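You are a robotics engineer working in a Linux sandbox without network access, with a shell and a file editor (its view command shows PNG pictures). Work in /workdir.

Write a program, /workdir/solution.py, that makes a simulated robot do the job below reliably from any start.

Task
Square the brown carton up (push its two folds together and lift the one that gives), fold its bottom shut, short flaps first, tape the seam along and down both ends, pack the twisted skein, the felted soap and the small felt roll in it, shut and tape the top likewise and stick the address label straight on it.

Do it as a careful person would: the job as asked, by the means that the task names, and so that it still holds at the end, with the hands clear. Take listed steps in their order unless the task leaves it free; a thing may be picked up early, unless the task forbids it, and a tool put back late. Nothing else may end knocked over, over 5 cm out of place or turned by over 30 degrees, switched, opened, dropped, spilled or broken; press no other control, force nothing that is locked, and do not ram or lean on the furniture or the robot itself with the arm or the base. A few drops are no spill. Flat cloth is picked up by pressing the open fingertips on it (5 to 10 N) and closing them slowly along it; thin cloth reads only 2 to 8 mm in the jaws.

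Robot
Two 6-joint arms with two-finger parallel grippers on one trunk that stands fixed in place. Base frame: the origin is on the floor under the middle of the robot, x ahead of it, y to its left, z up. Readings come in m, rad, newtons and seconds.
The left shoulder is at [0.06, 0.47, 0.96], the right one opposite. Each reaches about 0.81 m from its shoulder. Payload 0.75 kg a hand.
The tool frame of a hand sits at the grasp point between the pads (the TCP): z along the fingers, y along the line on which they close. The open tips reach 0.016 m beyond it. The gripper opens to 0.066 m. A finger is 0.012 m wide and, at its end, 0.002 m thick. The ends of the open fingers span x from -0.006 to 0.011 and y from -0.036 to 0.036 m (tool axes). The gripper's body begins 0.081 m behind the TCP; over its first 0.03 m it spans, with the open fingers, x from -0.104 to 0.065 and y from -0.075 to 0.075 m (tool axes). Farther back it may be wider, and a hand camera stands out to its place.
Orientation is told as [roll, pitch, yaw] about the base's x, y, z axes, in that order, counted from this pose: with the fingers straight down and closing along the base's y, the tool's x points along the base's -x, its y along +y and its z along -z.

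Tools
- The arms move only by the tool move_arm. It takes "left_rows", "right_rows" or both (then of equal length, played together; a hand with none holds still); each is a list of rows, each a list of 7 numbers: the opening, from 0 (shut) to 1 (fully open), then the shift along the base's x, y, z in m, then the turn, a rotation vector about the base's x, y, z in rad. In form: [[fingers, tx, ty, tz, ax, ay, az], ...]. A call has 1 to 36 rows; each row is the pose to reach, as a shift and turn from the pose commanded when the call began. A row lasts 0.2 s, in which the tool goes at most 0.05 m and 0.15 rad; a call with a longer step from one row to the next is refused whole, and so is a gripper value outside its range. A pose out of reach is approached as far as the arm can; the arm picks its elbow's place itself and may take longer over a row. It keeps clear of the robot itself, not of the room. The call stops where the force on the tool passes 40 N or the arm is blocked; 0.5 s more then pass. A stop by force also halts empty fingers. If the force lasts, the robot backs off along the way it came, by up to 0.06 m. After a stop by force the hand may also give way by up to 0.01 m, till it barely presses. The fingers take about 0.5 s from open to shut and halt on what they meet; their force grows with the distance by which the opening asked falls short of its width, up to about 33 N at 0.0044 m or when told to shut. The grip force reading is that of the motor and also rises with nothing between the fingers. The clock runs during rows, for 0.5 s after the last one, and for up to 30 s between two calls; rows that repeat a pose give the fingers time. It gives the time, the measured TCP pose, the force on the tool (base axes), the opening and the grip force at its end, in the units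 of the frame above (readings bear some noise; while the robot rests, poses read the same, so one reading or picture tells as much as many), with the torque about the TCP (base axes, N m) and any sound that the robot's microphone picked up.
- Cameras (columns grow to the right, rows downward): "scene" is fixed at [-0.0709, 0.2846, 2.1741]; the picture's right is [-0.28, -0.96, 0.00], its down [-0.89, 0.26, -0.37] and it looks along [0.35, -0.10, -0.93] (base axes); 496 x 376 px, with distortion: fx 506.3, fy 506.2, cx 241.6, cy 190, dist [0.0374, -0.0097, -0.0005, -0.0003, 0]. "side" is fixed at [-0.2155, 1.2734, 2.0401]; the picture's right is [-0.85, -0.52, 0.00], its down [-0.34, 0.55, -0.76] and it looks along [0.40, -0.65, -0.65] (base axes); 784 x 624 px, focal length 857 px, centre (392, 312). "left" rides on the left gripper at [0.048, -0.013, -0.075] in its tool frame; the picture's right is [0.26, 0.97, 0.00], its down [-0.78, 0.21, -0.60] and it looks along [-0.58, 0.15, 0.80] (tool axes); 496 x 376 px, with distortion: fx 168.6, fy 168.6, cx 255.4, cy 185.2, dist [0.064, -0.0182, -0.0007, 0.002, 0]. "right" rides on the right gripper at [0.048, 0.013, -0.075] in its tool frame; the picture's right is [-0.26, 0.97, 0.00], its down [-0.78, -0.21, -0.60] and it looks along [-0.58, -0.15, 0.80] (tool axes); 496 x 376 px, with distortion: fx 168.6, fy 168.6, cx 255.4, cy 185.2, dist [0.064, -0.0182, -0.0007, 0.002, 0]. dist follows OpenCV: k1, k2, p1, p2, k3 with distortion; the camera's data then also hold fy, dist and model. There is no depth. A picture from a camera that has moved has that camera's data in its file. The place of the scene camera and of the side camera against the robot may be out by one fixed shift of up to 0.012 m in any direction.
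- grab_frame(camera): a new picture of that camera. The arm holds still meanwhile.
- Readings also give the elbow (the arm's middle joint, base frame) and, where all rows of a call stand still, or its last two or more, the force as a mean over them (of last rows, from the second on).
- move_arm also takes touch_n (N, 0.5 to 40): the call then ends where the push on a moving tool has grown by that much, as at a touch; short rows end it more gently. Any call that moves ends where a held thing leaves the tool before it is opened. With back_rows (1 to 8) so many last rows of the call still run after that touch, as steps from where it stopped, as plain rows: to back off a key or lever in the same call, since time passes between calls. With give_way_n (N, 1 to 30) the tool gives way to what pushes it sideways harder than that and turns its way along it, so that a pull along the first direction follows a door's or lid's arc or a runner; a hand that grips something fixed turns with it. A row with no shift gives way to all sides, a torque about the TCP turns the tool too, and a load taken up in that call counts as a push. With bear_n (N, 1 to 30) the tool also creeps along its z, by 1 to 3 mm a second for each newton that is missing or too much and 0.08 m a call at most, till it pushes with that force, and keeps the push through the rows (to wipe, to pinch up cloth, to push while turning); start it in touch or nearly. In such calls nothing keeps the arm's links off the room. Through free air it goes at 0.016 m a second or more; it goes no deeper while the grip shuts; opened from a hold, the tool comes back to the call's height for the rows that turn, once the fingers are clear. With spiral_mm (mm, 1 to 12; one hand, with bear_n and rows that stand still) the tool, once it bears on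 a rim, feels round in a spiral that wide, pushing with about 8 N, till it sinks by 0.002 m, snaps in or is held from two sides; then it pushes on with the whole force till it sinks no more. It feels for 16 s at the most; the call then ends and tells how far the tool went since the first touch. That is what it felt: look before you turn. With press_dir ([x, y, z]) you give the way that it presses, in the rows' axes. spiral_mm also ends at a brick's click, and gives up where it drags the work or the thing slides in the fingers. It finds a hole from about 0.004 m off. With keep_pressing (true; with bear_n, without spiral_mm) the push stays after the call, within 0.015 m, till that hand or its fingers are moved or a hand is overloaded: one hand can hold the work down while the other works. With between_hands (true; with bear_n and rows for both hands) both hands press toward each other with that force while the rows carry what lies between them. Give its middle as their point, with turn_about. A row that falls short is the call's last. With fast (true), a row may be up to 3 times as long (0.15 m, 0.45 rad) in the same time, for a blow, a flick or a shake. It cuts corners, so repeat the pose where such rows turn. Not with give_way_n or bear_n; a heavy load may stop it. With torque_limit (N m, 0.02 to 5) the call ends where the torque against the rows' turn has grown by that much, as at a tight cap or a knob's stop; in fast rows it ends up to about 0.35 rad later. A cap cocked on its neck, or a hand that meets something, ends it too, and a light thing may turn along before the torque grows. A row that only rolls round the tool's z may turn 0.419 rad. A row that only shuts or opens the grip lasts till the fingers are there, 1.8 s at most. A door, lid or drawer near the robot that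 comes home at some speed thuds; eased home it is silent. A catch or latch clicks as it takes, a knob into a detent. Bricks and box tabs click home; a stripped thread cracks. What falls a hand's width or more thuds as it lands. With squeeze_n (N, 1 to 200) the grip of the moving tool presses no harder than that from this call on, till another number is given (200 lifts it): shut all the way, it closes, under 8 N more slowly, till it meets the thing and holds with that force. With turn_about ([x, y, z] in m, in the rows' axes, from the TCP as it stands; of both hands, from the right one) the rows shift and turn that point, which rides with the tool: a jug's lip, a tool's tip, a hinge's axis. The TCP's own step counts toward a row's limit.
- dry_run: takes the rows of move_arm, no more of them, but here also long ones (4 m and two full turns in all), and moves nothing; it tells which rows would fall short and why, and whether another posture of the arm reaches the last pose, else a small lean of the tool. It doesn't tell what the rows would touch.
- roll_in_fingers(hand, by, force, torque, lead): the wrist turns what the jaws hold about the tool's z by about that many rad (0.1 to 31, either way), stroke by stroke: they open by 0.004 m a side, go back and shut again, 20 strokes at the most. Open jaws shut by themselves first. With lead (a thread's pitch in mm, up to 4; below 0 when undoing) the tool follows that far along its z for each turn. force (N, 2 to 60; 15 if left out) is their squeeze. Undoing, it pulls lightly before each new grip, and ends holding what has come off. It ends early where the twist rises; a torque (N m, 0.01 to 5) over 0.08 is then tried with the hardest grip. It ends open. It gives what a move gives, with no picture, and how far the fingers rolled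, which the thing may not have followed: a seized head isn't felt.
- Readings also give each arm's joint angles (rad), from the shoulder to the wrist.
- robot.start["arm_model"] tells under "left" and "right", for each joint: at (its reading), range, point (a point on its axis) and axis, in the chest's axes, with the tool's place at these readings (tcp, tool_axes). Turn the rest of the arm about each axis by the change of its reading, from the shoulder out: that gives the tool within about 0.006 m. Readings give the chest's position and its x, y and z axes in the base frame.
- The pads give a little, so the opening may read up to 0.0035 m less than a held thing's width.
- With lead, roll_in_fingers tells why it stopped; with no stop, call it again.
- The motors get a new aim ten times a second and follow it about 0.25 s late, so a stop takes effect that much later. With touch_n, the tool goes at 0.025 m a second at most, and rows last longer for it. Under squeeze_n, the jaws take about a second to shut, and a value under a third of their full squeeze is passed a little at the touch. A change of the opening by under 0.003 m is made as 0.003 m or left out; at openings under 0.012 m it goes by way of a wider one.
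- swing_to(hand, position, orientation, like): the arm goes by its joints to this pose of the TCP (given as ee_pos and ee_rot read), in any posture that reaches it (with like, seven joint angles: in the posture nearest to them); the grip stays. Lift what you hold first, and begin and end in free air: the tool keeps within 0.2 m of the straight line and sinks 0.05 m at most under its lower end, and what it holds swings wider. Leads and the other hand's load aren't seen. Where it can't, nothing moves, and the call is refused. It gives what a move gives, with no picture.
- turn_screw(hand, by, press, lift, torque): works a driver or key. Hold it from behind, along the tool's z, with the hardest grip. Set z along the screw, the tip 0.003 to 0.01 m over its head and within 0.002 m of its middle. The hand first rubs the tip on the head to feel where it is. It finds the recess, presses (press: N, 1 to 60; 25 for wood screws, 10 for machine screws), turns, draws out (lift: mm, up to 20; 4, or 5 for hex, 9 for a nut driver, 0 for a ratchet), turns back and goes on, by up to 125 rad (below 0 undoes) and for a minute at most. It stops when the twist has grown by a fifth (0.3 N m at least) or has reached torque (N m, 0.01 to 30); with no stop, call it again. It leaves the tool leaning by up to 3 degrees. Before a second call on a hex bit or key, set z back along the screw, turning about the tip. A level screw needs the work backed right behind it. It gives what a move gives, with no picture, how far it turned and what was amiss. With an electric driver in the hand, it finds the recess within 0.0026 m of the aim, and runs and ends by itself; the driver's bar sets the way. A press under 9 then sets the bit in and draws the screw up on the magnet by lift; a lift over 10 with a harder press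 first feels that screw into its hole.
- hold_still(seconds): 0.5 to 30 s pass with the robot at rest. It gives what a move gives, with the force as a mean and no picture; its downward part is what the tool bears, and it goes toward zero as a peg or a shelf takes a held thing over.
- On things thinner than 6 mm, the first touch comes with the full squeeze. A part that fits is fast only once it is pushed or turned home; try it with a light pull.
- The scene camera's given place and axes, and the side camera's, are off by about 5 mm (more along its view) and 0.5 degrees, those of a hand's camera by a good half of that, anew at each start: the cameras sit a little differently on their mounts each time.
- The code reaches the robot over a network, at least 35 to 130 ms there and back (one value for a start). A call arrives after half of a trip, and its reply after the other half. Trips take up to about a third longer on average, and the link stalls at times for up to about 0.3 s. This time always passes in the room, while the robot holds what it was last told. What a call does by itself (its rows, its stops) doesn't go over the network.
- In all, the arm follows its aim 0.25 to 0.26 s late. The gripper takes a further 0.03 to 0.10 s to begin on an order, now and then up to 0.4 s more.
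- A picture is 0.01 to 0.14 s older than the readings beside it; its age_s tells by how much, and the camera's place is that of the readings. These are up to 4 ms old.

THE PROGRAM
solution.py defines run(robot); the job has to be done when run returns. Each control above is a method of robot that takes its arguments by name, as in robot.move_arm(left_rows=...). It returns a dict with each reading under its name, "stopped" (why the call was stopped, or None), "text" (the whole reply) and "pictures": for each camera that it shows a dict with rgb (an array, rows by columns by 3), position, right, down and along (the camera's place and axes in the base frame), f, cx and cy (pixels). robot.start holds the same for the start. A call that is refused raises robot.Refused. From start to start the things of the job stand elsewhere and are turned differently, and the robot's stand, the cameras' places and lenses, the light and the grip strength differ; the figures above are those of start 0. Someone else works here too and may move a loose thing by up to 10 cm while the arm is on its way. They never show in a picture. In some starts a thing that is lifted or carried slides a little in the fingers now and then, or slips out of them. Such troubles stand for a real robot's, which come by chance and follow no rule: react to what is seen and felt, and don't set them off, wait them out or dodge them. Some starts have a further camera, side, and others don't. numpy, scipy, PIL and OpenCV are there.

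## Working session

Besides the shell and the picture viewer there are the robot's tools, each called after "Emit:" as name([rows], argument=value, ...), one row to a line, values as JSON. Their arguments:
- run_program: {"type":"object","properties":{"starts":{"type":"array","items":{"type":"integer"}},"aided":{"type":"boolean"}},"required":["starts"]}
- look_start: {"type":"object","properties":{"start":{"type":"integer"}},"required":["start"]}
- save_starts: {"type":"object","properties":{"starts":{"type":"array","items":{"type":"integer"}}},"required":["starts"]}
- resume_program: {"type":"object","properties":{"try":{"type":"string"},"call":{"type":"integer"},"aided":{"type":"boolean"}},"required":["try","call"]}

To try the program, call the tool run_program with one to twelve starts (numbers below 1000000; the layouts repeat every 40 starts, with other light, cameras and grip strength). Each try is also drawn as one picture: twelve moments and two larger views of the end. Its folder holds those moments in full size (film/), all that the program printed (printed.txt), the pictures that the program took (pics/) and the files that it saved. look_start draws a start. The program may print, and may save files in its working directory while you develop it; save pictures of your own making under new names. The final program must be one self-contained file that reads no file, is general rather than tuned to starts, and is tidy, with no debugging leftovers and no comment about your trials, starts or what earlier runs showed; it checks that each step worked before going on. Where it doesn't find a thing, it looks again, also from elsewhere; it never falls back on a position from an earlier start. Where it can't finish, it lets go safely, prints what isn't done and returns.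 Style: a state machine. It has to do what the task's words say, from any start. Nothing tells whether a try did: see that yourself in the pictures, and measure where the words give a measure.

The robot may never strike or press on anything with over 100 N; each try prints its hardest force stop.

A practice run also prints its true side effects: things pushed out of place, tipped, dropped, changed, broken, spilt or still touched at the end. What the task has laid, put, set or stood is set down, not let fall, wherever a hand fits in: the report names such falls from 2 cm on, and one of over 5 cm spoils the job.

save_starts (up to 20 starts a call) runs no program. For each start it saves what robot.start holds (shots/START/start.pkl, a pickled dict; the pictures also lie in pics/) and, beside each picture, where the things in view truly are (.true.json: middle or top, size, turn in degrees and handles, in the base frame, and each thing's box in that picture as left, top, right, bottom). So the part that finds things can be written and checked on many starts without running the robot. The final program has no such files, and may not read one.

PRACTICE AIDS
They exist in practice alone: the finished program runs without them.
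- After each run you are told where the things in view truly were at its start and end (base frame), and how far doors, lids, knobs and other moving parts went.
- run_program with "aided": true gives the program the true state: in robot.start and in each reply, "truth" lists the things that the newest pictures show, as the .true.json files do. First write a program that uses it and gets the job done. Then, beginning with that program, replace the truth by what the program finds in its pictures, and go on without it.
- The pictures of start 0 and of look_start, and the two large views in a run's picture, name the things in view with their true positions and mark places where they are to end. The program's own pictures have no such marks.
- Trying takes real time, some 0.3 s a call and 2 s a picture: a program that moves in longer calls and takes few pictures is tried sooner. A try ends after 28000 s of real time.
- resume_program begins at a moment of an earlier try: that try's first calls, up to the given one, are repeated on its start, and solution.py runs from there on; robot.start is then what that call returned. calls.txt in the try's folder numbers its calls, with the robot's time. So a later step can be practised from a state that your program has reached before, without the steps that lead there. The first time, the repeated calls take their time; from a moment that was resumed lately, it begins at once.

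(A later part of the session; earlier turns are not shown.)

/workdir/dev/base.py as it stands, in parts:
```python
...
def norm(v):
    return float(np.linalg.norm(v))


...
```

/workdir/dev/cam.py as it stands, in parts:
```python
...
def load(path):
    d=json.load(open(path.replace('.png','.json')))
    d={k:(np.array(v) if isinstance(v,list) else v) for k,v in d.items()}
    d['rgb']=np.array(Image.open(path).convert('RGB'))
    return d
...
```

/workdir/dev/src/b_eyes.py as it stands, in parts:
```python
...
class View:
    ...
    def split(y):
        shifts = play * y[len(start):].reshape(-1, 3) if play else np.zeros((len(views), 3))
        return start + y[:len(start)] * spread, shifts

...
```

View /workdir/runs/181_start216/film.png

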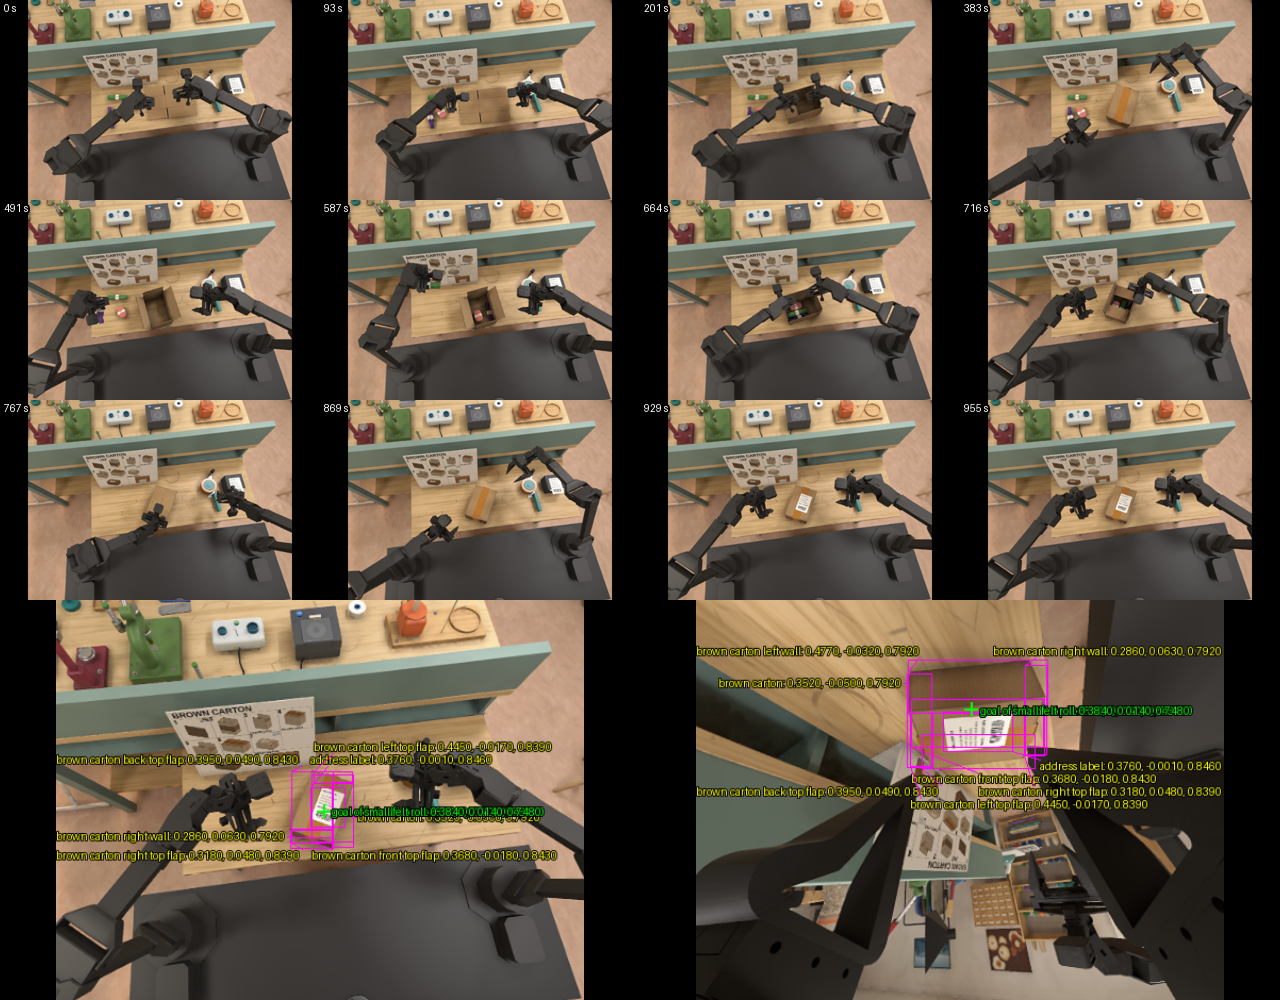

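```bash
cd /workdir; ls runs/181_start216 runs/181_start216/film; ls dev | tr '\n' ' '; python3 -c "
from PIL import Image; import glob
print(Image.open('runs/181_start216/film.png').size, [Image.open(f).size for f in sorted(glob.glob('runs/181_start216/film/*.png'))][-3:])"
```

```text
runs/181_start216:
calls.txt
film
film.png
pics
printed.txt
solution.py

runs/181_start216/film:
00_0s.png
01_93s.png
02_201s.png
03_383s.png
04_491s.png
05_587s.png
06_664s.png
07_716s.png
08_767s.png
09_869s.png
10_929s.png
11_955s.png
ba.py ba2.py ba3.py base.py c_job_planB.py cam.py dbg.py draw.py e1.py e10.py e11.py e12.py e13.py e14.py e15.py e16.py e17.py e18.py e19.py e2.py e20.py e21.py e22.py e23.py e24.py e25.py e26.py e27.py e28.py e29.py e3.py e30.py e31.py e32.py e33.py e34.py e35.py e36.py e37.py e4.py e5.py e6.py e7.py e8.py e9.py ed.py edge.py faces.py fitkp.py fitkp2.py fitlib.py gunlib.py held.py labstat.py lay.py lay2.py lf.py lg.sh mk.sh mont.py moved.py o1.py o2.py o3.py o4.py o5.py o6.py o7.py o8.py off.py ov.py pk.sh plog.py reach1.py reach2.py reach3.py rp.sh sheet.py show.py sim.py sq2.py sq3.py sqstat.py src steps1.py ststat.py tp.sh tq.py tstat.py (1280, 1000) [(640, 400), (640, 400), (640, 400)]
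```

Emit:
run_program(starts=[217,218,219,220,221,222,223,224,225])

```text
start 217: the program ran to its end; ended at 997 s after 538 calls; force stops 0; side effects: none; picture: runs/182_start217/film.png
truly, at the start (base frame, m): brown carton middle [0.385, 0.049, 0.742], turned -78.0 degrees; twisted skein middle [0.339, 0.263, 0.758], turned -110.0 degrees; brown carton inside top [0.341, 0.039, 0.813], turned -78.0 degrees; felted soap middle [0.451, 0.317, 0.756], turned 96.0 degrees; small felt roll middle [0.52, 0.324, 0.759], turned -91.0 degrees; address label middle [0.588, -0.532, 0.815], turned -105.0 degrees; brown carton back bottom flap middle [0.329, -0.106, 0.751], turned to 0.0 degrees (shut 90.0, open 0.0); brown carton left wall middle [0.378, 0.083, 0.748], turned to 2.0 degrees (shut 90.0, open 0.0); leaflet middle [0.662, 0.243, 0.887], turned -96.0 degrees; brown carton left top flap middle [0.458, 0.1, 0.748], turned to 0.0 degrees (shut 90.0, open 0.0); brown carton front bottom flap middle [0.3, 0.031, 0.742], turned to 0.0 degrees (shut 90.0, open 0.0); brown carton left bottom flap middle [0.297, 0.066, 0.748], turned to 0.0 degrees (shut 90.0, open 0.0); brown carton back wall middle [0.413, -0.088, 0.751], turned to 178.0 degrees (shut 90.0, open 0.0); brown carton front top flap middle [0.469, 0.066, 0.742], turned to 0.0 degrees (shut 90.0, open 0.0); brown carton back top flap middle [0.498, -0.071, 0.751], turned to 0.0 degrees (shut 90.0, open 0.0); bobbin winder plug middle [0.802, 0.26, 0.995], turned 90.0 degrees
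truly, at the end (base frame, m): brown carton middle [0.347, -0.051, 0.792], turned 152.0 degrees; twisted skein middle [0.335, -0.014, 0.766], turned -25.0 degrees; brown carton inside top [0.381, 0.012, 0.748], turned 152.0 degrees; felted soap middle [0.373, 0.052, 0.762], turned 150.0 degrees; small felt roll middle [0.345, 0.022, 0.789], turned -26.0 degrees; address label middle [0.363, 0.0, 0.845], turned -119.0 degrees; brown carton front top flap middle [0.364, -0.02, 0.843], turned to 90.3 degrees (shut 90.0, open 0.0); brown carton right top flap middle [0.316, 0.048, 0.839], turned to 90.0 degrees (shut 90.0, open 0.0); brown carton back top flap middle [0.393, 0.046, 0.843], turned to 90.3 degrees (shut 90.0, open 0.0); brown carton left top flap middle [0.44, -0.022, 0.838], turned to 92.3 degrees (shut 90.0, open 0.0); brown carton right wall middle [0.284, 0.064, 0.792], turned to 87.3 degrees (shut 90.0, open 0.0); brown carton back wall middle [0.41, 0.078, 0.792], turned to 92.7 degrees (shut 90.0, open 0.0); brown carton left wall middle [0.472, -0.037, 0.792], turned to 87.3 degrees (shut 90.0, open 0.0); brown carton front bottom flap middle [0.364, -0.02, 0.742], turned to 90.0 degrees (shut 90.0, open 0.0); brown carton back bottom flap middle [0.393, 0.046, 0.742], turned to 90.0 degrees (shut 90.0, open 0.0); brown carton left bottom flap middle [0.44, -0.022, 0.745], turned to 89.7 degrees (shut 90.0, open 0.0)
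truly, parts that move: brown carton back bottom flap turns from 90 (shut) to 0 (open) degrees: 0 at the start, 0 to 90.4 on the way, 90 at the end; brown carton left wall turns from 90 (shut) to 0 (open) degrees: 2 at the start, 2 to 135 on the way, 87.3 at the end; brown carton left top flap turns from 90 (shut) to 0 (open) degrees: 0 at the start, -2.9 to 163.6 on the way, 92.3 at the end; brown carton front bottom flap turns from 90 (shut) to 0 (open) degrees: 0 at the start, -4.5 to 90.7 on the way, 90 at the end; brown carton left bottom flap turns from 90 (shut) to 0 (open) degrees: 0 at the start, -1.8 to 106.5 on the way, 89.7 at the end; brown carton back wall turns from 90 (shut) to 0 (open) degrees: 178 at the start, 45 to 178 on the way, 92.7 at the end; brown carton front top flap turns from 90 (shut) to 0 (open) degrees: 0 at the start, -37.8 to 90.4 on the way, 90.3 at the end; brown carton back top flap turns from 90 (shut) to 0 (open) degrees: 0 at the start, -37.5 to 90.4 on the way, 90.3 at the end

start 218: the program ran to its end; ended at 980 s after 557 calls; force stops 0; side effects: none; picture: runs/182_start218/film.png
truly, at the start (base frame, m): brown carton middle [0.415, 0.21, 0.742], turned -90.0 degrees; twisted skein middle [0.439, 0.539, 0.758], turned -73.0 degrees; brown carton inside top [0.37, 0.21, 0.813], turned -90.0 degrees; felted soap middle [0.31, 0.352, 0.756], turned 169.0 degrees; small felt roll middle [0.531, 0.409, 0.759], turned -85.0 degrees; address label middle [0.445, -0.31, 0.815], turned -90.0 degrees; brown carton back bottom flap middle [0.329, 0.07, 0.751], turned to 0.0 degrees (shut 90.0, open 0.0); brown carton back wall middle [0.415, 0.07, 0.751], turned to 178.0 degrees (shut 90.0, open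 0.0); brown carton front bottom flap middle [0.329, 0.21, 0.742], turned to 0.0 degrees (shut 90.0, open 0.0); brown carton left bottom flap middle [0.333, 0.245, 0.748], turned to 0.0 degrees (shut 90.0, open 0.0); leaflet middle [0.634, 0.42, 0.887], turned -90.0 degrees; brown carton back top flap middle [0.501, 0.07, 0.751], turned to 0.0 degrees (shut 90.0, open 0.0); brown carton left wall middle [0.415, 0.245, 0.748], turned to 2.0 degrees (shut 90.0, open 0.0); teal tape gun middle [0.439, -0.143, 0.769], turned 6.0 degrees; brown carton front top flap middle [0.501, 0.21, 0.742], turned to 0.0 degrees (shut 90.0, open 0.0); brown carton left top flap middle [0.497, 0.245, 0.748], turned to 0.0 degrees (shut 90.0, open 0.0)
truly, at the end (base frame, m): brown carton middle [0.355, -0.006, 0.792], turned 153.0 degrees; twisted skein middle [0.341, 0.033, 0.766], turned -30.0 degrees; brown carton inside top [0.387, 0.058, 0.748], turned 153.0 degrees; felted soap middle [0.379, 0.097, 0.762], turned -28.0 degrees; small felt roll middle [0.352, 0.068, 0.79], turned -27.0 degrees; address label middle [0.369, 0.043, 0.845], turned -117.0 degrees; brown carton front top flap middle [0.371, 0.026, 0.843], turned to 90.2 degrees (shut 90.0, open 0.0); brown carton right top flap middle [0.322, 0.093, 0.839], turned to 89.9 degrees (shut 90.0, open 0.0); brown carton back top flap middle [0.399, 0.093, 0.843], turned to 90.3 degrees (shut 90.0, open 0.0); brown carton left top flap middle [0.448, 0.026, 0.838], turned to 91.4 degrees (shut 90.0, open 0.0); brown carton back wall middle [0.415, 0.125, 0.792], turned to 92.4 degrees (shut 90.0, open 0.0); brown carton right wall middle [0.29, 0.108, 0.792], turned to 87.6 degrees (shut 90.0, open 0.0); teal tape gun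 middle [0.44, -0.152, 0.769], turned 6.0 degrees; brown carton left wall middle [0.48, 0.011, 0.792], turned to 87.6 degrees (shut 90.0, open 0.0); brown carton front bottom flap middle [0.371, 0.026, 0.742], turned to 90.0 degrees (shut 90.0, open 0.0); brown carton back bottom flap middle [0.399, 0.093, 0.742], turned to 90.0 degrees (shut 90.0, open 0.0)
truly, parts that move: brown carton back bottom flap turns from 90 (shut) to 0 (open) degrees: 0 at the start, -1 to 90.4 on the way, 90 at the end; brown carton back wall turns from 90 (shut) to 0 (open) degrees: 178 at the start, 45 to 178 on the way, 92.4 at the end; brown carton front bottom flap turns from 90 (shut) to 0 (open) degrees: 0 at the start, -4.4 to 90.8 on the way, 90 at the end; brown carton left bottom flap turns from 90 (shut) to 0 (open) degrees: 0 at the start, -1.7 to 106.9 on the way, 89.7 at the end; brown carton back top flap turns from 90 (shut) to 0 (open) degrees: 0 at the start, -36.5 to 90.4 on the way, 90.3 at the end; brown carton left wall turns from 90 (shut) to 0 (open) degrees: 2 at the start, 2 to 135 on the way, 87.6 at the end; brown carton front top flap turns from 90 (shut) to 0 (open) degrees: 0 at the start, -37.9 to 90.4 on the way, 90.2 at the end; brown carton left top flap turns from 90 (shut) to 0 (open) degrees: 0 at the start, -2 to 170.6 on the way, 91.4 at the end

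start 219: the program ran to its end; ended at 939 s after 557 calls; force stops 0; side effects: none; picture: runs/182_start219/film.png
truly, at the start (base frame, m): brown carton middle [0.456, 0.031, 0.742], turned -105.0 degrees; twisted skein middle [0.348, 0.301, 0.758], turned -75.0 degrees; brown carton inside top [0.413, 0.042, 0.813], turned -105.0 degrees; felted soap middle [0.514, 0.214, 0.756], turned -52.0 degrees; small felt roll middle [0.523, 0.4, 0.759], turned 176.0 degrees; address label middle [0.539, -0.529, 0.815], turned -100.0 degrees; brown carton back bottom flap middle [0.337, -0.082, 0.751], turned to 0.0 degrees (shut 90.0, open 0.0); brown carton back wall middle [0.421, -0.104, 0.751], turned to 178.0 degrees (shut 90.0, open 0.0); brown carton left bottom flap middle [0.386, 0.086, 0.748], turned to 0.0 degrees (shut 90.0, open 0.0); brown carton front bottom flap middle [0.373, 0.053, 0.742], turned to 0.0 degrees (shut 90.0, open 0.0); brown carton left wall middle [0.465, 0.065, 0.748], turned to 2.0 degrees (shut 90.0, open 0.0); leaflet middle [0.677, 0.23, 0.887], turned -91.0 degrees; brown carton back top flap middle [0.504, -0.126, 0.751], turned to 0.0 degrees (shut 90.0, open 0.0); brown carton front top flap middle [0.54, 0.009, 0.742], turned to 0.0 degrees (shut 90.0, open 0.0); brown carton left top flap middle [0.545, 0.044, 0.748], turned to 0.0 degrees (shut 90.0, open 0.0)
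truly, at the end (base frame, m): brown carton middle [0.361, -0.051, 0.792], turned 154.0 degrees; twisted skein middle [0.349, -0.015, 0.766], turned -25.0 degrees; brown carton inside top [0.393, 0.013, 0.748], turned 154.0 degrees; felted soap middle [0.385, 0.049, 0.762], turned -28.0 degrees; small felt roll middle [0.355, 0.021, 0.79], turned 156.0 degrees; address label middle [0.376, -0.01, 0.845], turned -117.0 degrees; brown carton right top flap middle [0.327, 0.047, 0.839], turned to 90.0 degrees (shut 90.0, open 0.0); brown carton front top flap middle [0.377, -0.019, 0.843], turned to 90.3 degrees (shut 90.0, open 0.0); brown carton back top flap middle [0.404, 0.048, 0.843], turned to 90.3 degrees (shut 90.0, open 0.0); brown carton left top flap middle [0.454, -0.018, 0.839], turned to 90.0 degrees (shut 90.0, open 0.0); brown carton back wall middle [0.42, 0.08, 0.792], turned to 92.1 degrees (shut 90.0, open 0.0); brown carton right wall middle [0.295, 0.062, 0.792], turned to 87.9 degrees (shut 90.0, open 0.0); brown carton left wall middle [0.486, -0.033, 0.792], turned to 87.9 degrees (shut 90.0, open 0.0); brown carton front bottom flap middle [0.377, -0.019, 0.742], turned to 90.0 degrees (shut 90.0, open 0.0); brown carton back bottom flap middle [0.404, 0.048, 0.742], turned to 90.0 degrees (shut 90.0, open 0.0); brown carton left bottom flap middle [0.454, -0.018, 0.745], turned to 89.7 degrees (shut 90.0, open 0.0)
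truly, parts that move: brown carton back bottom flap turns from 90 (shut) to 0 (open) degrees: 0 at the start, 0 to 90.3 on the way, 90 at the end; brown carton back wall turns from 90 (shut) to 0 (open) degrees: 178 at the start, 45 to 178 on the way, 92.1 at the end; brown carton left bottom flap turns from 90 (shut) to 0 (open) degrees: 0 at the start, -2.1 to 104.8 on the way, 89.7 at the end; brown carton front bottom flap turns from 90 (shut) to 0 (open) degrees: 0 at the start, -4.8 to 90.7 on the way, 90 at the end; brown carton left wall turns from 90 (shut) to 0 (open) degrees: 2 at the start, 2 to 135 on the way, 87.9 at the end; brown carton back top flap turns from 90 (shut) to 0 (open) degrees: 0 at the start, -36.3 to 90.3 on the way, 90.3 at the end; brown carton front top flap turns from 90 (shut) to 0 (open) degrees: 0 at the start, -38.6 to 90.4 on the way, 90.3 at the end; brown carton left top flap turns from 90 (shut) to 0 (open) degrees: 0 at the start, -3.7 to 159.3 on the way, 90 at the end

start 220: the program ran to its end; ended at 958 s after 549 calls; force stops 0; side effects: none; picture: runs/182_start220/film.png
truly, at the start (base frame, m): brown carton middle [0.403, 0.141, 0.742], turned -80.0 degrees; twisted skein middle [0.425, 0.315, 0.758], turned 170.0 degrees; brown carton inside top [0.359, 0.134, 0.813], turned -80.0 degrees; felted soap middle [0.439, 0.415, 0.756], turned 77.0 degrees; small felt roll middle [0.551, 0.405, 0.759], turned -90.0 degrees; address label middle [0.406, -0.417, 0.815], turned -109.0 degrees; brown carton back bottom flap middle [0.341, -0.011, 0.751], turned to 0.0 degrees (shut 90.0, open 0.0); brown carton right bottom flap middle [0.351, -0.045, 0.744], turned to -0.0 degrees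 (shut 90.0, open 0.0); brown carton back wall middle [0.426, 0.003, 0.751], turned to 178.0 degrees (shut 90.0, open 0.0); brown carton right wall middle [0.432, -0.032, 0.744], turned to 2.0 degrees (shut 90.0, open 0.0); brown carton front bottom flap middle [0.318, 0.127, 0.742], turned to 0.0 degrees (shut 90.0, open 0.0); brown carton left bottom flap middle [0.316, 0.162, 0.748], turned to 0.0 degrees (shut 90.0, open 0.0); brown carton left wall middle [0.397, 0.176, 0.748], turned to 2.0 degrees (shut 90.0, open 0.0); brown carton back top flap middle [0.511, 0.018, 0.751], turned to 0.0 degrees (shut 90.0, open 0.0); brown carton right top flap middle [0.513, -0.018, 0.744], turned to -0.0 degrees (shut 90.0, open 0.0); brown carton left top flap middle [0.478, 0.19, 0.748], turned to 0.0 degrees (shut 90.0, open 0.0)
truly, at the end (base frame, m): brown carton middle [0.351, -0.05, 0.792], turned 152.0 degrees; twisted skein middle [0.338, -0.012, 0.766], turned 154.0 degrees; brown carton inside top [0.385, 0.014, 0.748], turned 152.0 degrees; felted soap middle [0.378, 0.055, 0.762], turned 150.0 degrees; small felt roll middle [0.35, 0.024, 0.788], turned -26.0 degrees; address label middle [0.37, -0.005, 0.845], turned -119.0 degrees; brown carton right top flap middle [0.32, 0.05, 0.839], turned to 90.0 degrees (shut 90.0, open 0.0); brown carton front top flap middle [0.368, -0.018, 0.843], turned to 90.3 degrees (shut 90.0, open 0.0); brown carton back top flap middle [0.396, 0.049, 0.843], turned to 90.3 degrees (shut 90.0, open 0.0); brown carton left top flap middle [0.444, -0.02, 0.839], turned to 90.7 degrees (shut 90.0, open 0.0); brown carton right wall middle [0.288, 0.066, 0.792], turned to 87.3 degrees (shut 90.0, open 0.0); brown carton back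 wall middle [0.413, 0.08, 0.792], turned to 92.7 degrees (shut 90.0, open 0.0); brown carton left wall middle [0.477, -0.035, 0.792], turned to 87.3 degrees (shut 90.0, open 0.0); brown carton right bottom flap middle [0.32, 0.05, 0.745], turned to 89.7 degrees (shut 90.0, open 0.0); brown carton front bottom flap middle [0.368, -0.018, 0.742], turned to 90.0 degrees (shut 90.0, open 0.0); brown carton back bottom flap middle [0.396, 0.049, 0.742], turned to 90.0 degrees (shut 90.0, open 0.0)
truly, parts that move: brown carton back bottom flap turns from 90 (shut) to 0 (open) degrees: 0 at the start, -1.3 to 90.4 on the way, 90 at the end; brown carton right bottom flap turns from 90 (shut) to 0 (open) degrees: -0 at the start, -0 to 159.9 on the way, 89.7 at the end; brown carton back wall turns from 90 (shut) to 0 (open) degrees: 178 at the start, 45 to 178 on the way, 92.7 at the end; brown carton right wall turns from 90 (shut) to 0 (open) degrees: 2 at the start, 2 to 135 on the way, 87.3 at the end; brown carton front bottom flap turns from 90 (shut) to 0 (open) degrees: 0 at the start, -4.5 to 90.7 on the way, 90 at the end; brown carton left bottom flap turns from 90 (shut) to 0 (open) degrees: 0 at the start, -2.2 to 105.8 on the way, 89.7 at the end; brown carton left wall turns from 90 (shut) to 0 (open) degrees: 2 at the start, 2 to 135 on the way, 87.3 at the end; brown carton back top flap turns from 90 (shut) to 0 (open) degrees: 0 at the start, -36.8 to 90.4 on the way, 90.3 at the end
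pick: stopped in row 6 (left hand): the held thing left the tool; the commanded pose is now the measured one

start 221: the program ran to its end; ended at 942 s after 552 calls; force stops 0; side effects: none; picture: runs/182_start221/film.png
truly, at the start (base frame, m): brown carton middle [0.483, 0.067, 0.742], turned -98.0 degrees; twisted skein middle [0.428, 0.463, 0.758], turned -109.0 degrees; brown carton inside top [0.439, 0.073, 0.813], turned -98.0 degrees; felted soap middle [0.462, 0.315, 0.756], turned -43.0 degrees; small felt roll middle [0.585, 0.367, 0.759], turned 101.0 degrees; address label middle [0.571, -0.427, 0.815], turned -76.0 degrees; brown carton back bottom flap middle [0.378, -0.06, 0.751], turned to 0.0 degrees (shut 90.0, open 0.0); leaflet middle [0.734, 0.32, 0.887], turned -90.0 degrees; brown carton left bottom flap middle [0.406, 0.113, 0.748], turned to 0.0 degrees (shut 90.0, open 0.0); brown carton left wall middle [0.487, 0.102, 0.748], turned to 2.0 degrees (shut 90.0, open 0.0); brown carton front bottom flap middle [0.397, 0.079, 0.742], turned to 0.0 degrees (shut 90.0, open 0.0); brown carton back wall middle [0.464, -0.072, 0.751], turned to 178.0 degrees (shut 90.0, open 0.0); brown carton left top flap middle [0.569, 0.091, 0.748], turned to 0.0 degrees (shut 90.0, open 0.0); brown carton front top flap middle [0.568, 0.055, 0.742], turned to 0.0 degrees (shut 90.0, open 0.0); brown carton back top flap middle [0.549, -0.083, 0.751], turned to 0.0 degrees (shut 90.0, open 0.0)
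truly, at the end (base frame, m): brown carton middle [0.381, 0.126, 0.792], turned 96.0 degrees; twisted skein middle [0.406, 0.153, 0.766], turned -84.0 degrees; brown carton inside top [0.452, 0.135, 0.748], turned 96.0 degrees; felted soap middle [0.473, 0.176, 0.763], turned -89.0 degrees; small felt roll middle [0.438, 0.158, 0.791], turned 97.0 degrees; address label middle [0.429, 0.126, 0.846], turned 6.0 degrees; brown carton left top flap middle [0.458, 0.067, 0.839], turned to 89.9 degrees (shut 90.0, open 0.0); brown carton right top flap middle [0.445, 0.209, 0.839], turned to 89.9 degrees (shut 90.0, open 0.0); brown carton front top flap middle [0.416, 0.13, 0.843], turned to 90.2 degrees (shut 90.0, open 0.0); brown carton left wall middle [0.464, 0.032, 0.792], turned to 87.4 degrees (shut 90.0, open 0.0); brown carton right wall middle [0.44, 0.244, 0.792], turned to 87.4 degrees (shut 90.0, open 0.0); brown carton back top flap middle [0.487, 0.145, 0.843], turned to 90.2 degrees (shut 90.0, open 0.0); brown carton left bottom flap middle [0.458, 0.067, 0.745], turned to 89.7 degrees (shut 90.0, open 0.0); brown carton back wall middle [0.523, 0.149, 0.792], turned to 92.6 degrees (shut 90.0, open 0.0); brown carton front bottom flap middle [0.416, 0.13, 0.742], turned to 90.0 degrees (shut 90.0, open 0.0); brown carton back bottom flap middle [0.487, 0.145, 0.742], turned to 90.0 degrees (shut 90.0, open 0.0)
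truly, parts that move: brown carton back bottom flap turns from 90 (shut) to 0 (open) degrees: 0 at the start, 0 to 90.4 on the way, 90 at the end; brown carton left bottom flap turns from 90 (shut) to 0 (open) degrees: 0 at the start, -1.7 to 102.2 on the way, 89.7 at the end; brown carton left wall turns from 90 (shut) to 0 (open) degrees: 2 at the start, 2 to 135 on the way, 87.4 at the end; brown carton front bottom flap turns from 90 (shut) to 0 (open) degrees: 0 at the start, -4.8 to 90.7 on the way, 90 at the end; brown carton back wall turns from 90 (shut) to 0 (open) degrees: 178 at the start, 45 to 178 on the way, 92.6 at the end; brown carton left top flap turns from 90 (shut) to 0 (open) degrees: 0 at the start, -2.8 to 160.8 on the way, 89.9 at the end; brown carton front top flap turns from 90 (shut) to 0 (open) degrees: 0 at the start, -38.5 to 90.4 on the way, 90.2 at the end; brown carton back top flap turns from 90 (shut) to 0 (open) degrees: 0 at the start, -34.7 to 90.4 on the way, 90.2 at the end

start 222: the program ran to its end; ended at 904 s after 527 calls; force stops 0; side effects: none; picture: runs/182_start222/film.png
truly, at the start (base frame, m): brown carton middle [0.387, 0.214, 0.742], turned -90.0 degrees; twisted skein middle [0.315, 0.48, 0.758], turned -86.0 degrees; brown carton inside top [0.342, 0.214, 0.813], turned -90.0 degrees; felted soap middle [0.4, 0.569, 0.756], turned 125.0 degrees; small felt roll middle [0.471, 0.401, 0.759], turned -5.0 degrees; address label middle [0.445, -0.31, 0.815], turned -90.0 degrees; brown carton back bottom flap middle [0.301, 0.074, 0.751], turned to 0.0 degrees (shut 90.0, open 0.0); brown carton back wall middle [0.387, 0.074, 0.751], turned to 178.0 degrees (shut 90.0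, open 0.0); brown carton back top flap middle [0.473, 0.074, 0.751], turned to 0.0 degrees (shut 90.0, open 0.0); teal tape gun middle [0.439, -0.144, 0.769], turned 6.0 degrees; brown carton front bottom flap middle [0.301, 0.214, 0.742], turned to 0.0 degrees (shut 90.0, open 0.0); brown carton left bottom flap middle [0.305, 0.249, 0.748], turned to 0.0 degrees (shut 90.0, open 0.0); brown carton left wall middle [0.387, 0.249, 0.748], turned to 2.0 degrees (shut 90.0, open 0.0); leaflet middle [0.634, 0.42, 0.887], turned -90.0 degrees; brown carton front top flap middle [0.473, 0.214, 0.742], turned to 0.0 degrees (shut 90.0, open 0.0); brown carton left top flap middle [0.469, 0.249, 0.748], turned to 0.0 degrees (shut 90.0, open 0.0)
truly, at the end (base frame, m): brown carton middle [0.361, -0.012, 0.792], turned 155.0 degrees; twisted skein middle [0.347, 0.025, 0.766], turned -30.0 degrees; brown carton inside top [0.391, 0.053, 0.748], turned 155.0 degrees; felted soap middle [0.381, 0.092, 0.762], turned 155.0 degrees; small felt roll middle [0.356, 0.061, 0.79], turned 154.0 degrees; address label middle [0.374, 0.035, 0.845], turned -116.0 degrees; brown carton front top flap middle [0.376, 0.02, 0.843], turned to 90.3 degrees (shut 90.0, open 0.0); brown carton right top flap middle [0.324, 0.086, 0.839], turned to 90.0 degrees (shut 90.0, open 0.0); brown carton back top flap middle [0.4, 0.089, 0.843], turned to 90.3 degrees (shut 90.0, open 0.0); brown carton left top flap middle [0.452, 0.023, 0.839], turned to 91.0 degrees (shut 90.0, open 0.0); brown carton back wall middle [0.415, 0.121, 0.792], turned to 92.8 degrees (shut 90.0, open 0.0); brown carton right wall middle [0.291, 0.1, 0.792], turned to 87.2 degrees (shut 90.0, open 0.0); teal tape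 gun middle [0.44, -0.15, 0.769], turned 6.0 degrees; brown carton left wall middle [0.485, 0.009, 0.792], turned to 87.2 degrees (shut 90.0, open 0.0); brown carton front bottom flap middle [0.376, 0.02, 0.742], turned to 90.0 degrees (shut 90.0, open 0.0); brown carton back bottom flap middle [0.4, 0.089, 0.742], turned to 90.0 degrees (shut 90.0, open 0.0)
truly, parts that move: brown carton back bottom flap turns from 90 (shut) to 0 (open) degrees: 0 at the start, 0 to 90.4 on the way, 90 at the end; brown carton back wall turns from 90 (shut) to 0 (open) degrees: 178 at the start, 45 to 178 on the way, 92.8 at the end; brown carton back top flap turns from 90 (shut) to 0 (open) degrees: 0 at the start, -37.2 to 90.4 on the way, 90.3 at the end; brown carton front bottom flap turns from 90 (shut) to 0 (open) degrees: 0 at the start, -5 to 90.6 on the way, 90 at the end; brown carton left bottom flap turns from 90 (shut) to 0 (open) degrees: 0 at the start, -2 to 105.4 on the way, 89.7 at the end; brown carton left wall turns from 90 (shut) to 0 (open) degrees: 2 at the start, 2 to 135 on the way, 87.2 at the end; brown carton front top flap turns from 90 (shut) to 0 (open) degrees: 0 at the start, -40.1 to 90.4 on the way, 90.3 at the end; brown carton left top flap turns from 90 (shut) to 0 (open) degrees: 0 at the start, -1.7 to 161.9 on the way, 91 at the end

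start 223: the program ran to its end; ended at 963 s after 553 calls; force stops 0; side effects: none; picture: runs/182_start223/film.png
truly, at the start (base frame, m): brown carton middle [0.439, 0.115, 0.742], turned -77.0 degrees; twisted skein middle [0.375, 0.399, 0.758], turned 94.0 degrees; brown carton inside top [0.396, 0.105, 0.813], turned -77.0 degrees; felted soap middle [0.469, 0.366, 0.756], turned -149.0 degrees; small felt roll middle [0.586, 0.308, 0.759], turned -95.0 degrees; address label middle [0.649, -0.476, 0.815], turned -80.0 degrees; brown carton back bottom flap middle [0.388, -0.041, 0.751], turned to 0.0 degrees (shut 90.0, open 0.0); brown carton back wall middle [0.472, -0.021, 0.751], turned to 178.0 degrees (shut 90.0, open 0.0); brown carton front bottom flap middle [0.355, 0.095, 0.742], turned to 0.0 degrees (shut 90.0, open 0.0); brown carton left bottom flap middle [0.351, 0.13, 0.748], turned to 0.0 degrees (shut 90.0, open 0.0); brown carton left wall middle [0.431, 0.149, 0.748], turned to 2.0 degrees (shut 90.0, open 0.0); brown carton back top flap middle [0.556, -0.001, 0.751], turned to 0.0 degrees (shut 90.0, open 0.0); brown carton left top flap middle [0.511, 0.168, 0.748], turned to 0.0 degrees (shut 90.0, open 0.0); leaflet middle [0.734, 0.27, 0.887], turned -90.0 degrees; brown carton front top flap middle [0.523, 0.135, 0.742], turned to 0.0 degrees (shut 90.0, open 0.0); teal tape gun middle [0.554, -0.25, 0.769], turned 31.0 degrees
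truly, at the end (base frame, m): brown carton middle [0.384, -0.06, 0.792], turned 150.0 degrees; twisted skein middle [0.373, -0.019, 0.766], turned 152.0 degrees; brown carton inside top [0.42, 0.002, 0.748], turned 150.0 degrees; felted soap middle [0.411, 0.043, 0.762], turned -31.0 degrees; small felt roll middle [0.387, 0.013, 0.79], turned -28.0 degrees; address label middle [0.411, -0.02, 0.845], turned 59.0 degrees; brown carton right top flap middle [0.356, 0.041, 0.839], turned to 90.0 degrees (shut 90.0, open 0.0); brown carton front top flap middle [0.402, -0.029, 0.843], turned to 90.3 degrees (shut 90.0, open 0.0); brown carton back top flap middle [0.432, 0.037, 0.843], turned to 90.3 degrees (shut 90.0, open 0.0); brown carton left top flap middle [0.478, -0.034, 0.838], turned to 92.0 degrees (shut 90.0, open 0.0); brown carton right wall middle [0.325, 0.058, 0.792], turned to 87.2 degrees (shut 90.0, open 0.0); brown carton back wall middle [0.45, 0.067, 0.792], turned to 92.8 degrees (shut 90.0, open 0.0); brown carton left wall middle [0.509, -0.05, 0.792], turned to 87.2 degrees (shut 90.0, open 0.0); brown carton front bottom flap middle [0.402, -0.029, 0.742], turned to 90.0 degrees (shut 90.0, open 0.0); brown carton back bottom flap middle [0.432, 0.037, 0.742], turned to 90.0 degrees (shut 90.0, open 0.0); brown carton left bottom flap middle [0.478, -0.034, 0.745], turned to 89.7 degrees (shut 90.0, open 0.0)
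truly, parts that move: brown carton back bottom flap turns from 90 (shut) to 0 (open) degrees: 0 at the start, 0 to 90.4 on the way, 90 at the end; brown carton back wall turns from 90 (shut) to 0 (open) degrees: 178 at the start, 45 to 178 on the way, 92.8 at the end; brown carton front bottom flap turns from 90 (shut) to 0 (open) degrees: 0 at the start, -4.8 to 90.7 on the way, 90 at the end; brown carton left bottom flap turns from 90 (shut) to 0 (open) degrees: 0 at the start, -1.9 to 105.5 on the way, 89.7 at the end; brown carton left wall turns from 90 (shut) to 0 (open) degrees: 2 at the start, 2 to 135 on the way, 87.2 at the end; brown carton back top flap turns from 90 (shut) to 0 (open) degrees: 0 at the start, -37 to 90.4 on the way, 90.3 at the end; brown carton left top flap turns from 90 (shut) to 0 (open) degrees: 0 at the start, -2 to 161.5 on the way, 92 at the end; brown carton front top flap turns from 90 (shut) to 0 (open) degrees: 0 at the start, -36.3 to 90.4 on the way, 90.3 at the end

start 224: the program ran to its end; ended at 934 s after 555 calls; force stops 0; side effects: none; picture: runs/182_start224/film.png
truly, at the start (base frame, m): brown carton middle [0.385, 0.157, 0.742], turned -98.0 degrees; twisted skein middle [0.384, 0.502, 0.758], turned -63.0 degrees; brown carton inside top [0.34, 0.163, 0.813], turned -98.0 degrees; felted soap middle [0.397, 0.342, 0.756], turned -97.0 degrees; small felt roll middle [0.476, 0.378, 0.759], turned -87.0 degrees; address label middle [0.374, -0.399, 0.815], turned -100.0 degrees; brown carton back bottom flap middle [0.28, 0.03, 0.751], turned to 0.0 degrees (shut 90.0, open 0.0); brown carton back wall middle [0.366, 0.018, 0.751], turned to 178.0 degrees (shut 90.0, open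 0.0); brown carton front bottom flap middle [0.299, 0.168, 0.742], turned to 0.0 degrees (shut 90.0, open 0.0); brown carton back top flap middle [0.451, 0.006, 0.751], turned to 0.0 degrees (shut 90.0, open 0.0); brown carton left bottom flap middle [0.308, 0.202, 0.748], turned to 0.0 degrees (shut 90.0, open 0.0); brown carton left wall middle [0.389, 0.191, 0.748], turned to 2.0 degrees (shut 90.0, open 0.0); leaflet middle [0.612, 0.321, 0.887], turned -85.0 degrees; brown carton front top flap middle [0.47, 0.145, 0.742], turned to 0.0 degrees (shut 90.0, open 0.0); brown carton left top flap middle [0.471, 0.18, 0.748], turned to 0.0 degrees (shut 90.0, open 0.0); teal tape gun middle [0.42, -0.183, 0.769], turned 1.0 degrees
truly, at the end (base frame, m): brown carton middle [0.358, -0.049, 0.792], turned 153.0 degrees; twisted skein middle [0.344, -0.014, 0.766], turned -27.0 degrees; brown carton inside top [0.391, 0.015, 0.748], turned 153.0 degrees; felted soap middle [0.384, 0.055, 0.762], turned -29.0 degrees; small felt roll middle [0.357, 0.021, 0.785], turned -27.0 degrees; address label middle [0.383, -0.004, 0.845], turned 63.0 degrees; brown carton front top flap middle [0.374, -0.017, 0.843], turned to 90.3 degrees (shut 90.0, open 0.0); brown carton right top flap middle [0.325, 0.05, 0.839], turned to 90.0 degrees (shut 90.0, open 0.0); brown carton back top flap middle [0.401, 0.05, 0.843], turned to 90.3 degrees (shut 90.0, open 0.0); brown carton left top flap middle [0.45, -0.018, 0.838], turned to 91.4 degrees (shut 90.0, open 0.0); brown carton back wall middle [0.418, 0.082, 0.792], turned to 92.8 degrees (shut 90.0, open 0.0); brown carton right wall middle [0.293, 0.065, 0.792], turned to 87.2 degrees (shut 90.0, open 0.0); teal tape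 gun middle [0.42, -0.194, 0.769], turned 3.0 degrees; brown carton left wall middle [0.483, -0.033, 0.792], turned to 87.2 degrees (shut 90.0, open 0.0); brown carton front bottom flap middle [0.374, -0.017, 0.742], turned to 90.0 degrees (shut 90.0, open 0.0); brown carton back bottom flap middle [0.401, 0.05, 0.742], turned to 90.0 degrees (shut 90.0, open 0.0)
truly, parts that move: brown carton back bottom flap turns from 90 (shut) to 0 (open) degrees: 0 at the start, 0 to 90.4 on the way, 90 at the end; brown carton back wall turns from 90 (shut) to 0 (open) degrees: 178 at the start, 45 to 178 on the way, 92.8 at the end; brown carton front bottom flap turns from 90 (shut) to 0 (open) degrees: 0 at the start, -4.8 to 90.6 on the way, 90 at the end; brown carton back top flap turns from 90 (shut) to 0 (open) degrees: 0 at the start, -35.8 to 90.4 on the way, 90.3 at the end; brown carton left bottom flap turns from 90 (shut) to 0 (open) degrees: 0 at the start, -2.1 to 102.9 on the way, 89.7 at the end; brown carton left wall turns from 90 (shut) to 0 (open) degrees: 2 at the start, 2 to 135 on the way, 87.2 at the end; brown carton front top flap turns from 90 (shut) to 0 (open) degrees: 0 at the start, -38.3 to 90.4 on the way, 90.3 at the end; brown carton left top flap turns from 90 (shut) to 0 (open) degrees: 0 at the start, -1.8 to 160.4 on the way, 91.4 at the end

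start 225: the program ran to its end; ended at 956 s after 557 calls; force stops 0; side effects: none; picture: runs/182_start225/film.png
truly, at the start (base frame, m): brown carton middle [0.493, 0.162, 0.742], turned -87.0 degrees; twisted skein middle [0.418, 0.396, 0.758], turned 108.0 degrees; brown carton inside top [0.448, 0.16, 0.813], turned -87.0 degrees; felted soap middle [0.56, 0.343, 0.756], turned -75.0 degrees; small felt roll middle [0.558, 0.475, 0.759], turned 123.0 degrees; address label middle [0.494, -0.376, 0.815], turned -97.0 degrees; brown carton back bottom flap middle [0.413, 0.018, 0.751], turned to 0.0 degrees (shut 90.0, open 0.0); brown carton left bottom flap middle [0.409, 0.193, 0.748], turned to 0.0 degrees (shut 90.0, open 0.0); brown carton left wall middle [0.491, 0.197, 0.748], turned to 2.0 degrees (shut 90.0, open 0.0); brown carton front bottom flap middle [0.406, 0.157, 0.742], turned to 0.0 degrees (shut 90.0, open 0.0); brown carton back wall middle [0.499, 0.022, 0.751], turned to 178.0 degrees (shut 90.0, open 0.0); brown carton left top flap middle [0.573, 0.201, 0.748], turned to 0.0 degrees (shut 90.0, open 0.0); leaflet middle [0.726, 0.363, 0.887], turned -90.0 degrees; brown carton front top flap middle [0.579, 0.166, 0.742], turned to 0.0 degrees (shut 90.0, open 0.0); brown carton back top flap middle [0.586, 0.026, 0.751], turned to 0.0 degrees (shut 90.0, open 0.0); teal tape gun middle [0.568, -0.183, 0.769], turned 17.0 degrees
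truly, at the end (base frame, m): brown carton middle [0.383, -0.061, 0.792], turned 149.0 degrees; twisted skein middle [0.37, -0.029, 0.766], turned 149.0 degrees; brown carton inside top [0.42, 0.0, 0.748], turned 149.0 degrees; felted soap middle [0.418, 0.042, 0.762], turned -33.0 degrees; small felt roll middle [0.384, 0.008, 0.778], turned 149.0 degrees; address label middle [0.401, -0.014, 0.845], turned -122.0 degrees; brown carton front top flap middle [0.402, -0.031, 0.843], turned to 90.3 degrees (shut 90.0, open 0.0); brown carton right top flap middle [0.357, 0.04, 0.839], turned to 90.0 degrees (shut 90.0, open 0.0); brown carton back top flap middle [0.433, 0.034, 0.843], turned to 90.3 degrees (shut 90.0, open 0.0); brown carton left top flap middle [0.478, -0.036, 0.838], turned to 91.5 degrees (shut 90.0, open 0.0); brown carton right wall middle [0.326, 0.057, 0.792], turned to 87.2 degrees (shut 90.0, open 0.0); brown carton back wall middle [0.452, 0.065, 0.792], turned to 92.8 degrees (shut 90.0, open 0.0); brown carton left wall middle [0.509, -0.053, 0.792], turned to 87.2 degrees (shut 90.0, open 0.0); brown carton front bottom flap middle [0.402, -0.031, 0.742], turned to 90.0 degrees (shut 90.0, open 0.0); brown carton left bottom flap middle [0.478, -0.036, 0.745], turned to 89.7 degrees (shut 90.0, open 0.0); brown carton back bottom flap middle [0.433, 0.034, 0.742], turned to 90.0 degrees (shut 90.0, open 0.0)
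truly, parts that move: brown carton back bottom flap turns from 90 (shut) to 0 (open) degrees: 0 at the start, 0 to 90.3 on the way, 90 at the end; brown carton left bottom flap turns from 90 (shut) to 0 (open) degrees: 0 at the start, -2.3 to 103.3 on the way, 89.7 at the end; brown carton left wall turns from 90 (shut) to 0 (open) degrees: 2 at the start, 2 to 135 on the way, 87.2 at the end; brown carton front bottom flap turns from 90 (shut) to 0 (open) degrees: 0 at the start, -4.5 to 90.7 on the way, 90 at the end; brown carton back wall turns from 90 (shut) to 0 (open) degrees: 178 at the start, 45 to 178 on the way, 92.8 at the end; brown carton left top flap turns from 90 (shut) to 0 (open) degrees: 0 at the start, -2.9 to 159.9 on the way, 91.5 at the end; brown carton front top flap turns from 90 (shut) to 0 (open) degrees: 0 at the start, -37.9 to 90.4 on the way, 90.3 at the end; brown carton back top flap turns from 90 (shut) to 0 (open) degrees: 0 at the start, -36.7 to 90.4 on the way, 90.3 at the end
```

```bash
cd /workdir; sed -n '/    def check_tape/,/    def [a-z_]*(self/p' dev/src/c_job.py | head -26; cat > dev/endwalls.py <<'E'
import sys,glob,json,re,numpy as np,cv2
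rows=[]
for run in sys.argv[2:]:
    P={int(re.findall(r'(\d+)_',f.split('/')[-1])[0]):f for f in glob.glob(f'runs/{run}/pics/*.json') if not f.split('/')[-1].startswith('000')}
    found=[]
    for n in sorted(P):
        if n>60 and 'left' in P[n] and 'right' in P.get(n+1,''):
            l,r=json.load(open(P[n])),json.load(open(P[n+1]))
            d=np.subtract(r['position'],l['position']); az=np.degrees(np.arctan2(d[1],d[0]))
            if abs(d[2])<0.015 and 1.03<l['position'][2]<1.135 and az>-72 and np.linalg.norm(d)>0.33: found.append(n)
    print(run,found)
    pick=[found[0],found[-1]]
    tiles=[]
    for tag,n in zip(('bottom','top'),pick):
        for k in (0,1):
            im=cv2.imread(P[n+k][:-4]+'png')[10:190,130:370]; im=cv2.resize(cv2.rotate(im,cv2.ROTATE_180),(360,270),interpolation=cv2.INTER_CUBIC)
            cv2.putText(im,f'{run[-3:]} {tag} {("near","far")[k]}',(4,18),0,0.6,(0,255,255),2); tiles.append(im)
    rows.append(np.hstack(tiles))
cv2.imwrite(sys.argv[1],np.vstack(rows))
E
python3 dev/endwalls.py tmp/ew1.png 181_start216 182_start217 182_start218 182_start219 182_start220; python3 dev/endwalls.py tmp/ew2.png 182_start22{1,2,3,4,5}; tail -n 5 runs/18[12]_start*/printed.txt | grep -v '^$'
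```

```text
    def check_tape(self):
        """Look at the seam and at both end walls; where no tape shows, from higher up either, another strip is laid."""
        carton, views = self.carton, []
        self.watch(self.L, self.R, flaps=[LEFT, RIGHT])
        for rise in (33, 46):
            self.hands.travel({arm: self.lookout(arm, carton.top - 0.04 * Z, bearing, rise, 0.26) for arm, bearing in ((self.L, 125), (self.R, 62))})
            views += self.eyes.look_all()
            shown = carton.tape_shown(views)
            if (shown[np.isfinite(shown)] > 0.17).all():
                self.taped.add(carton.pose)
                self.visits.clear()
                carton.flaps[:] = 90
                return self.next_step()
        return "shove" if self.astray else "fold_left"

    # ------------------------------------------------------------ turning the carton over

    def heave(self, after, along, heights, options):
181_start216 [251]
182_start217 [238]
182_start218 [241]
182_start219 [253]
182_start220 [226]
182_start221 [238]
182_start222 [223]
182_start223 [229]
182_start224 [241]
182_start225 [244]
==> runs/181_start216/printed.txt <==
==> runs/182_start217/printed.txt <==
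==> runs/182_start218/printed.txt <==
==> runs/182_start219/printed.txt <==
==> runs/182_start220/printed.txt <==
pick: stopped in row 6 (left hand): the held thing left the tool; the commanded pose is now the measured one
==> runs/182_start221/printed.txt <==
==> runs/182_start222/printed.txt <==
==> runs/182_start223/printed.txt <==
==> runs/182_start224/printed.txt <==
==> runs/182_start225/printed.txt <==
```

```bash
cd /workdir; python3 - <<'E'
import sys,glob,json,re,numpy as np
run='181_start216'
P={int(re.findall(r'(\d+)_',f.split('/')[-1])[0]):f for f in glob.glob(f'runs/{run}/pics/*.json') if not f.split('/')[-1].startswith('000')}
for n in sorted(P):
    if (235<n<260 or n>545) and 'left' in P[n] and 'right' in P.get(n+1,''):
        l,r=json.load(open(P[n])),json.load(open(P[n+1])); d=np.subtract(r['position'],l['position'])
        print(n,np.round(l['position'],2),np.round(r['position'],2),round(np.degrees(np.arctan2(d[1],d[0]))))
print(max(P),len(P))
E
tail -2 runs/181_start216/calls.txt; ls runs/181_start216/pics | grep png | tail -12 | tr '\n' ' '
```

```text
247 [0.27 0.26 1.17] [ 0.27 -0.25  1.17] -90
251 [0.17 0.26 1.04] [ 0.49 -0.27  1.04] -59
256 [0.41 0.24 0.9 ] [ 0.2  -0.16  0.91] -118
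560 [0.2  0.26 0.97] [ 0.27 -0.03  0.98] -77
570 [0.3  0.27 1.1 ] [ 0.3  -0.23  1.09] -90
573 [0.3  0.27 1.1 ] [ 0.3  -0.23  1.09] -90
576 [0.3  0.27 1.1 ] [ 0.3  -0.23  1.09] -90
583 [0.3  0.27 1.1 ] [ 0.3  -0.23  1.09] -90
586 [0.3  0.27 1.1 ] [ 0.3  -0.23  1.09] -90
588 245
556 954.8 s grab_frame
557 954.9 s grab_frame
573_left.png 574_right.png 575_scene.png 576_left.png 577_right.png 578_scene.png 583_left.png 584_right.png 585_scene.png 586_left.png 587_right.png 588_scene.png 
```

```bash
cd /workdir; python3 - <<'E'
import sys,glob,json,re,numpy as np
run='181_start216'
P={int(re.findall(r'(\d+)_',f.split('/')[-1])[0]):f for f in glob.glob(f'runs/{run}/pics/*.json') if not f.split('/')[-1].startswith('000')}
for n in sorted(P):
    if (470<n<560) and 'left' in P[n] and 'right' in P.get(n+1,''):
        l,r=json.load(open(P[n])),json.load(open(P[n+1])); d=np.subtract(r['position'],l['position'])
        print(n,np.round(l['position'],2),np.round(r['position'],2),round(np.degrees(np.arctan2(d[1],d[0]))))
E
sed -i "s/1.03<l\['position'\]\[2\]/0.95<l['position'][2]/; s/    pick=\[found\[0\],found\[-1\]\]/    assert found[-1]-found[0]>150; pick=[found[0],found[-1]]/" dev/endwalls.py
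python3 dev/endwalls.py tmp/ew1.png 181_start216 182_start217 182_start218 182_start219 182_start220; python3 dev/endwalls.py tmp/ew2.png 182_start22{1,2,3,4,5}
```

```text
472 [0.23 0.09 0.9 ] [ 0.3  -0.24  1.09] -78
533 [0.3  0.26 1.1 ] [ 0.3  -0.23  1.1 ] -90
537 [0.2  0.26 0.97] [ 0.52 -0.26  0.97] -59
540 [0.2  0.26 0.97] [ 0.52 -0.26  0.97] -59
181_start216 [251, 537, 540]
182_start217 [238, 521, 524]
182_start218 [241, 534, 537]
182_start219 [253, 535, 538]
182_start220 [226, 533, 536]
182_start221 [238]Traceback (most recent call last):
  File "/workdir/dev/endwalls.py", line 12, in <module>
    assert found[-1]-found[0]>150; pick=[found[0],found[-1]]
           ^^^^^^^^^^^^^^^^^^^^^^
AssertionError
```

```bash
cd /workdir; python3 - <<'E'
import sys,glob,json,re,numpy as np
run='182_start221'
P={int(re.findall(r'(\d+)_',f.split('/')[-1])[0]):f for f in glob.glob(f'runs/{run}/pics/*.json') if not f.split('/')[-1].startswith('000')}
for n in sorted(P):
    if (440<n) and 'left' in P[n] and 'right' in P.get(n+1,''):
        l,r=json.load(open(P[n])),json.load(open(P[n+1])); d=np.subtract(r['position'],l['position'])
        print(n,np.round(l['position'],2),np.round(r['position'],2),round(np.degrees(np.arctan2(d[1],d[0]))))
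print([P[n].split('/')[-1][:-5] for n in sorted(P) if n>470])
E
```

```text
441 [0.32 0.13 0.88] [ 0.34 -0.25  1.09] -87
447 [0.32 0.12 0.88] [ 0.37 -0.1   0.89] -77
454 [0.26 0.08 0.89] [ 0.34 -0.25  1.09] -77
519 [0.34 0.26 1.09] [ 0.34 -0.25  1.1 ] -90
523 [0.23 0.18 1.1 ] [ 0.23 -0.17  1.1 ] -91
527 [0.45 0.27 1.09] [ 0.45 -0.26  1.1 ] -90
531 [0.27 0.38 0.97] [ 0.54 -0.16  0.95] -62
534 [0.27 0.38 0.97] [ 0.54 -0.16  0.95] -62
555 [0.26 0.38 0.97] [0.38 0.05 1.  ] -70
565 [0.37 0.39 1.1 ] [ 0.37 -0.11  1.09] -90
568 [0.37 0.39 1.09] [ 0.37 -0.11  1.09] -90
571 [0.37 0.39 1.09] [ 0.37 -0.11  1.09] -90
578 [0.37 0.39 1.1 ] [ 0.37 -0.11  1.09] -90
581 [0.37 0.39 1.1 ] [ 0.37 -0.11  1.09] -90
['471_right', '473_right', '475_right', '477_right', '479_right', '481_right', '483_right', '486_right', '492_right', '494_right', '496_right', '498_right', '500_right', '502_right', '504_right', '506_right', '508_right', '513_right', '519_left', '520_right', '521_scene', '523_left', '524_right', '525_scene', '527_left', '528_right', '529_scene', '531_left', '532_right', '533_scene', '534_left', '535_right', '536_scene', '538_right', '539_scene', '541_right', '545_right', '550_right', '555_left', '556_right', '557_scene', '565_left', '566_right', '567_scene', '568_left', '569_right', '570_scene', '571_left', '572_right', '573_scene', '578_left', '579_right', '580_scene', '581_left', '582_right', '583_scene']
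```

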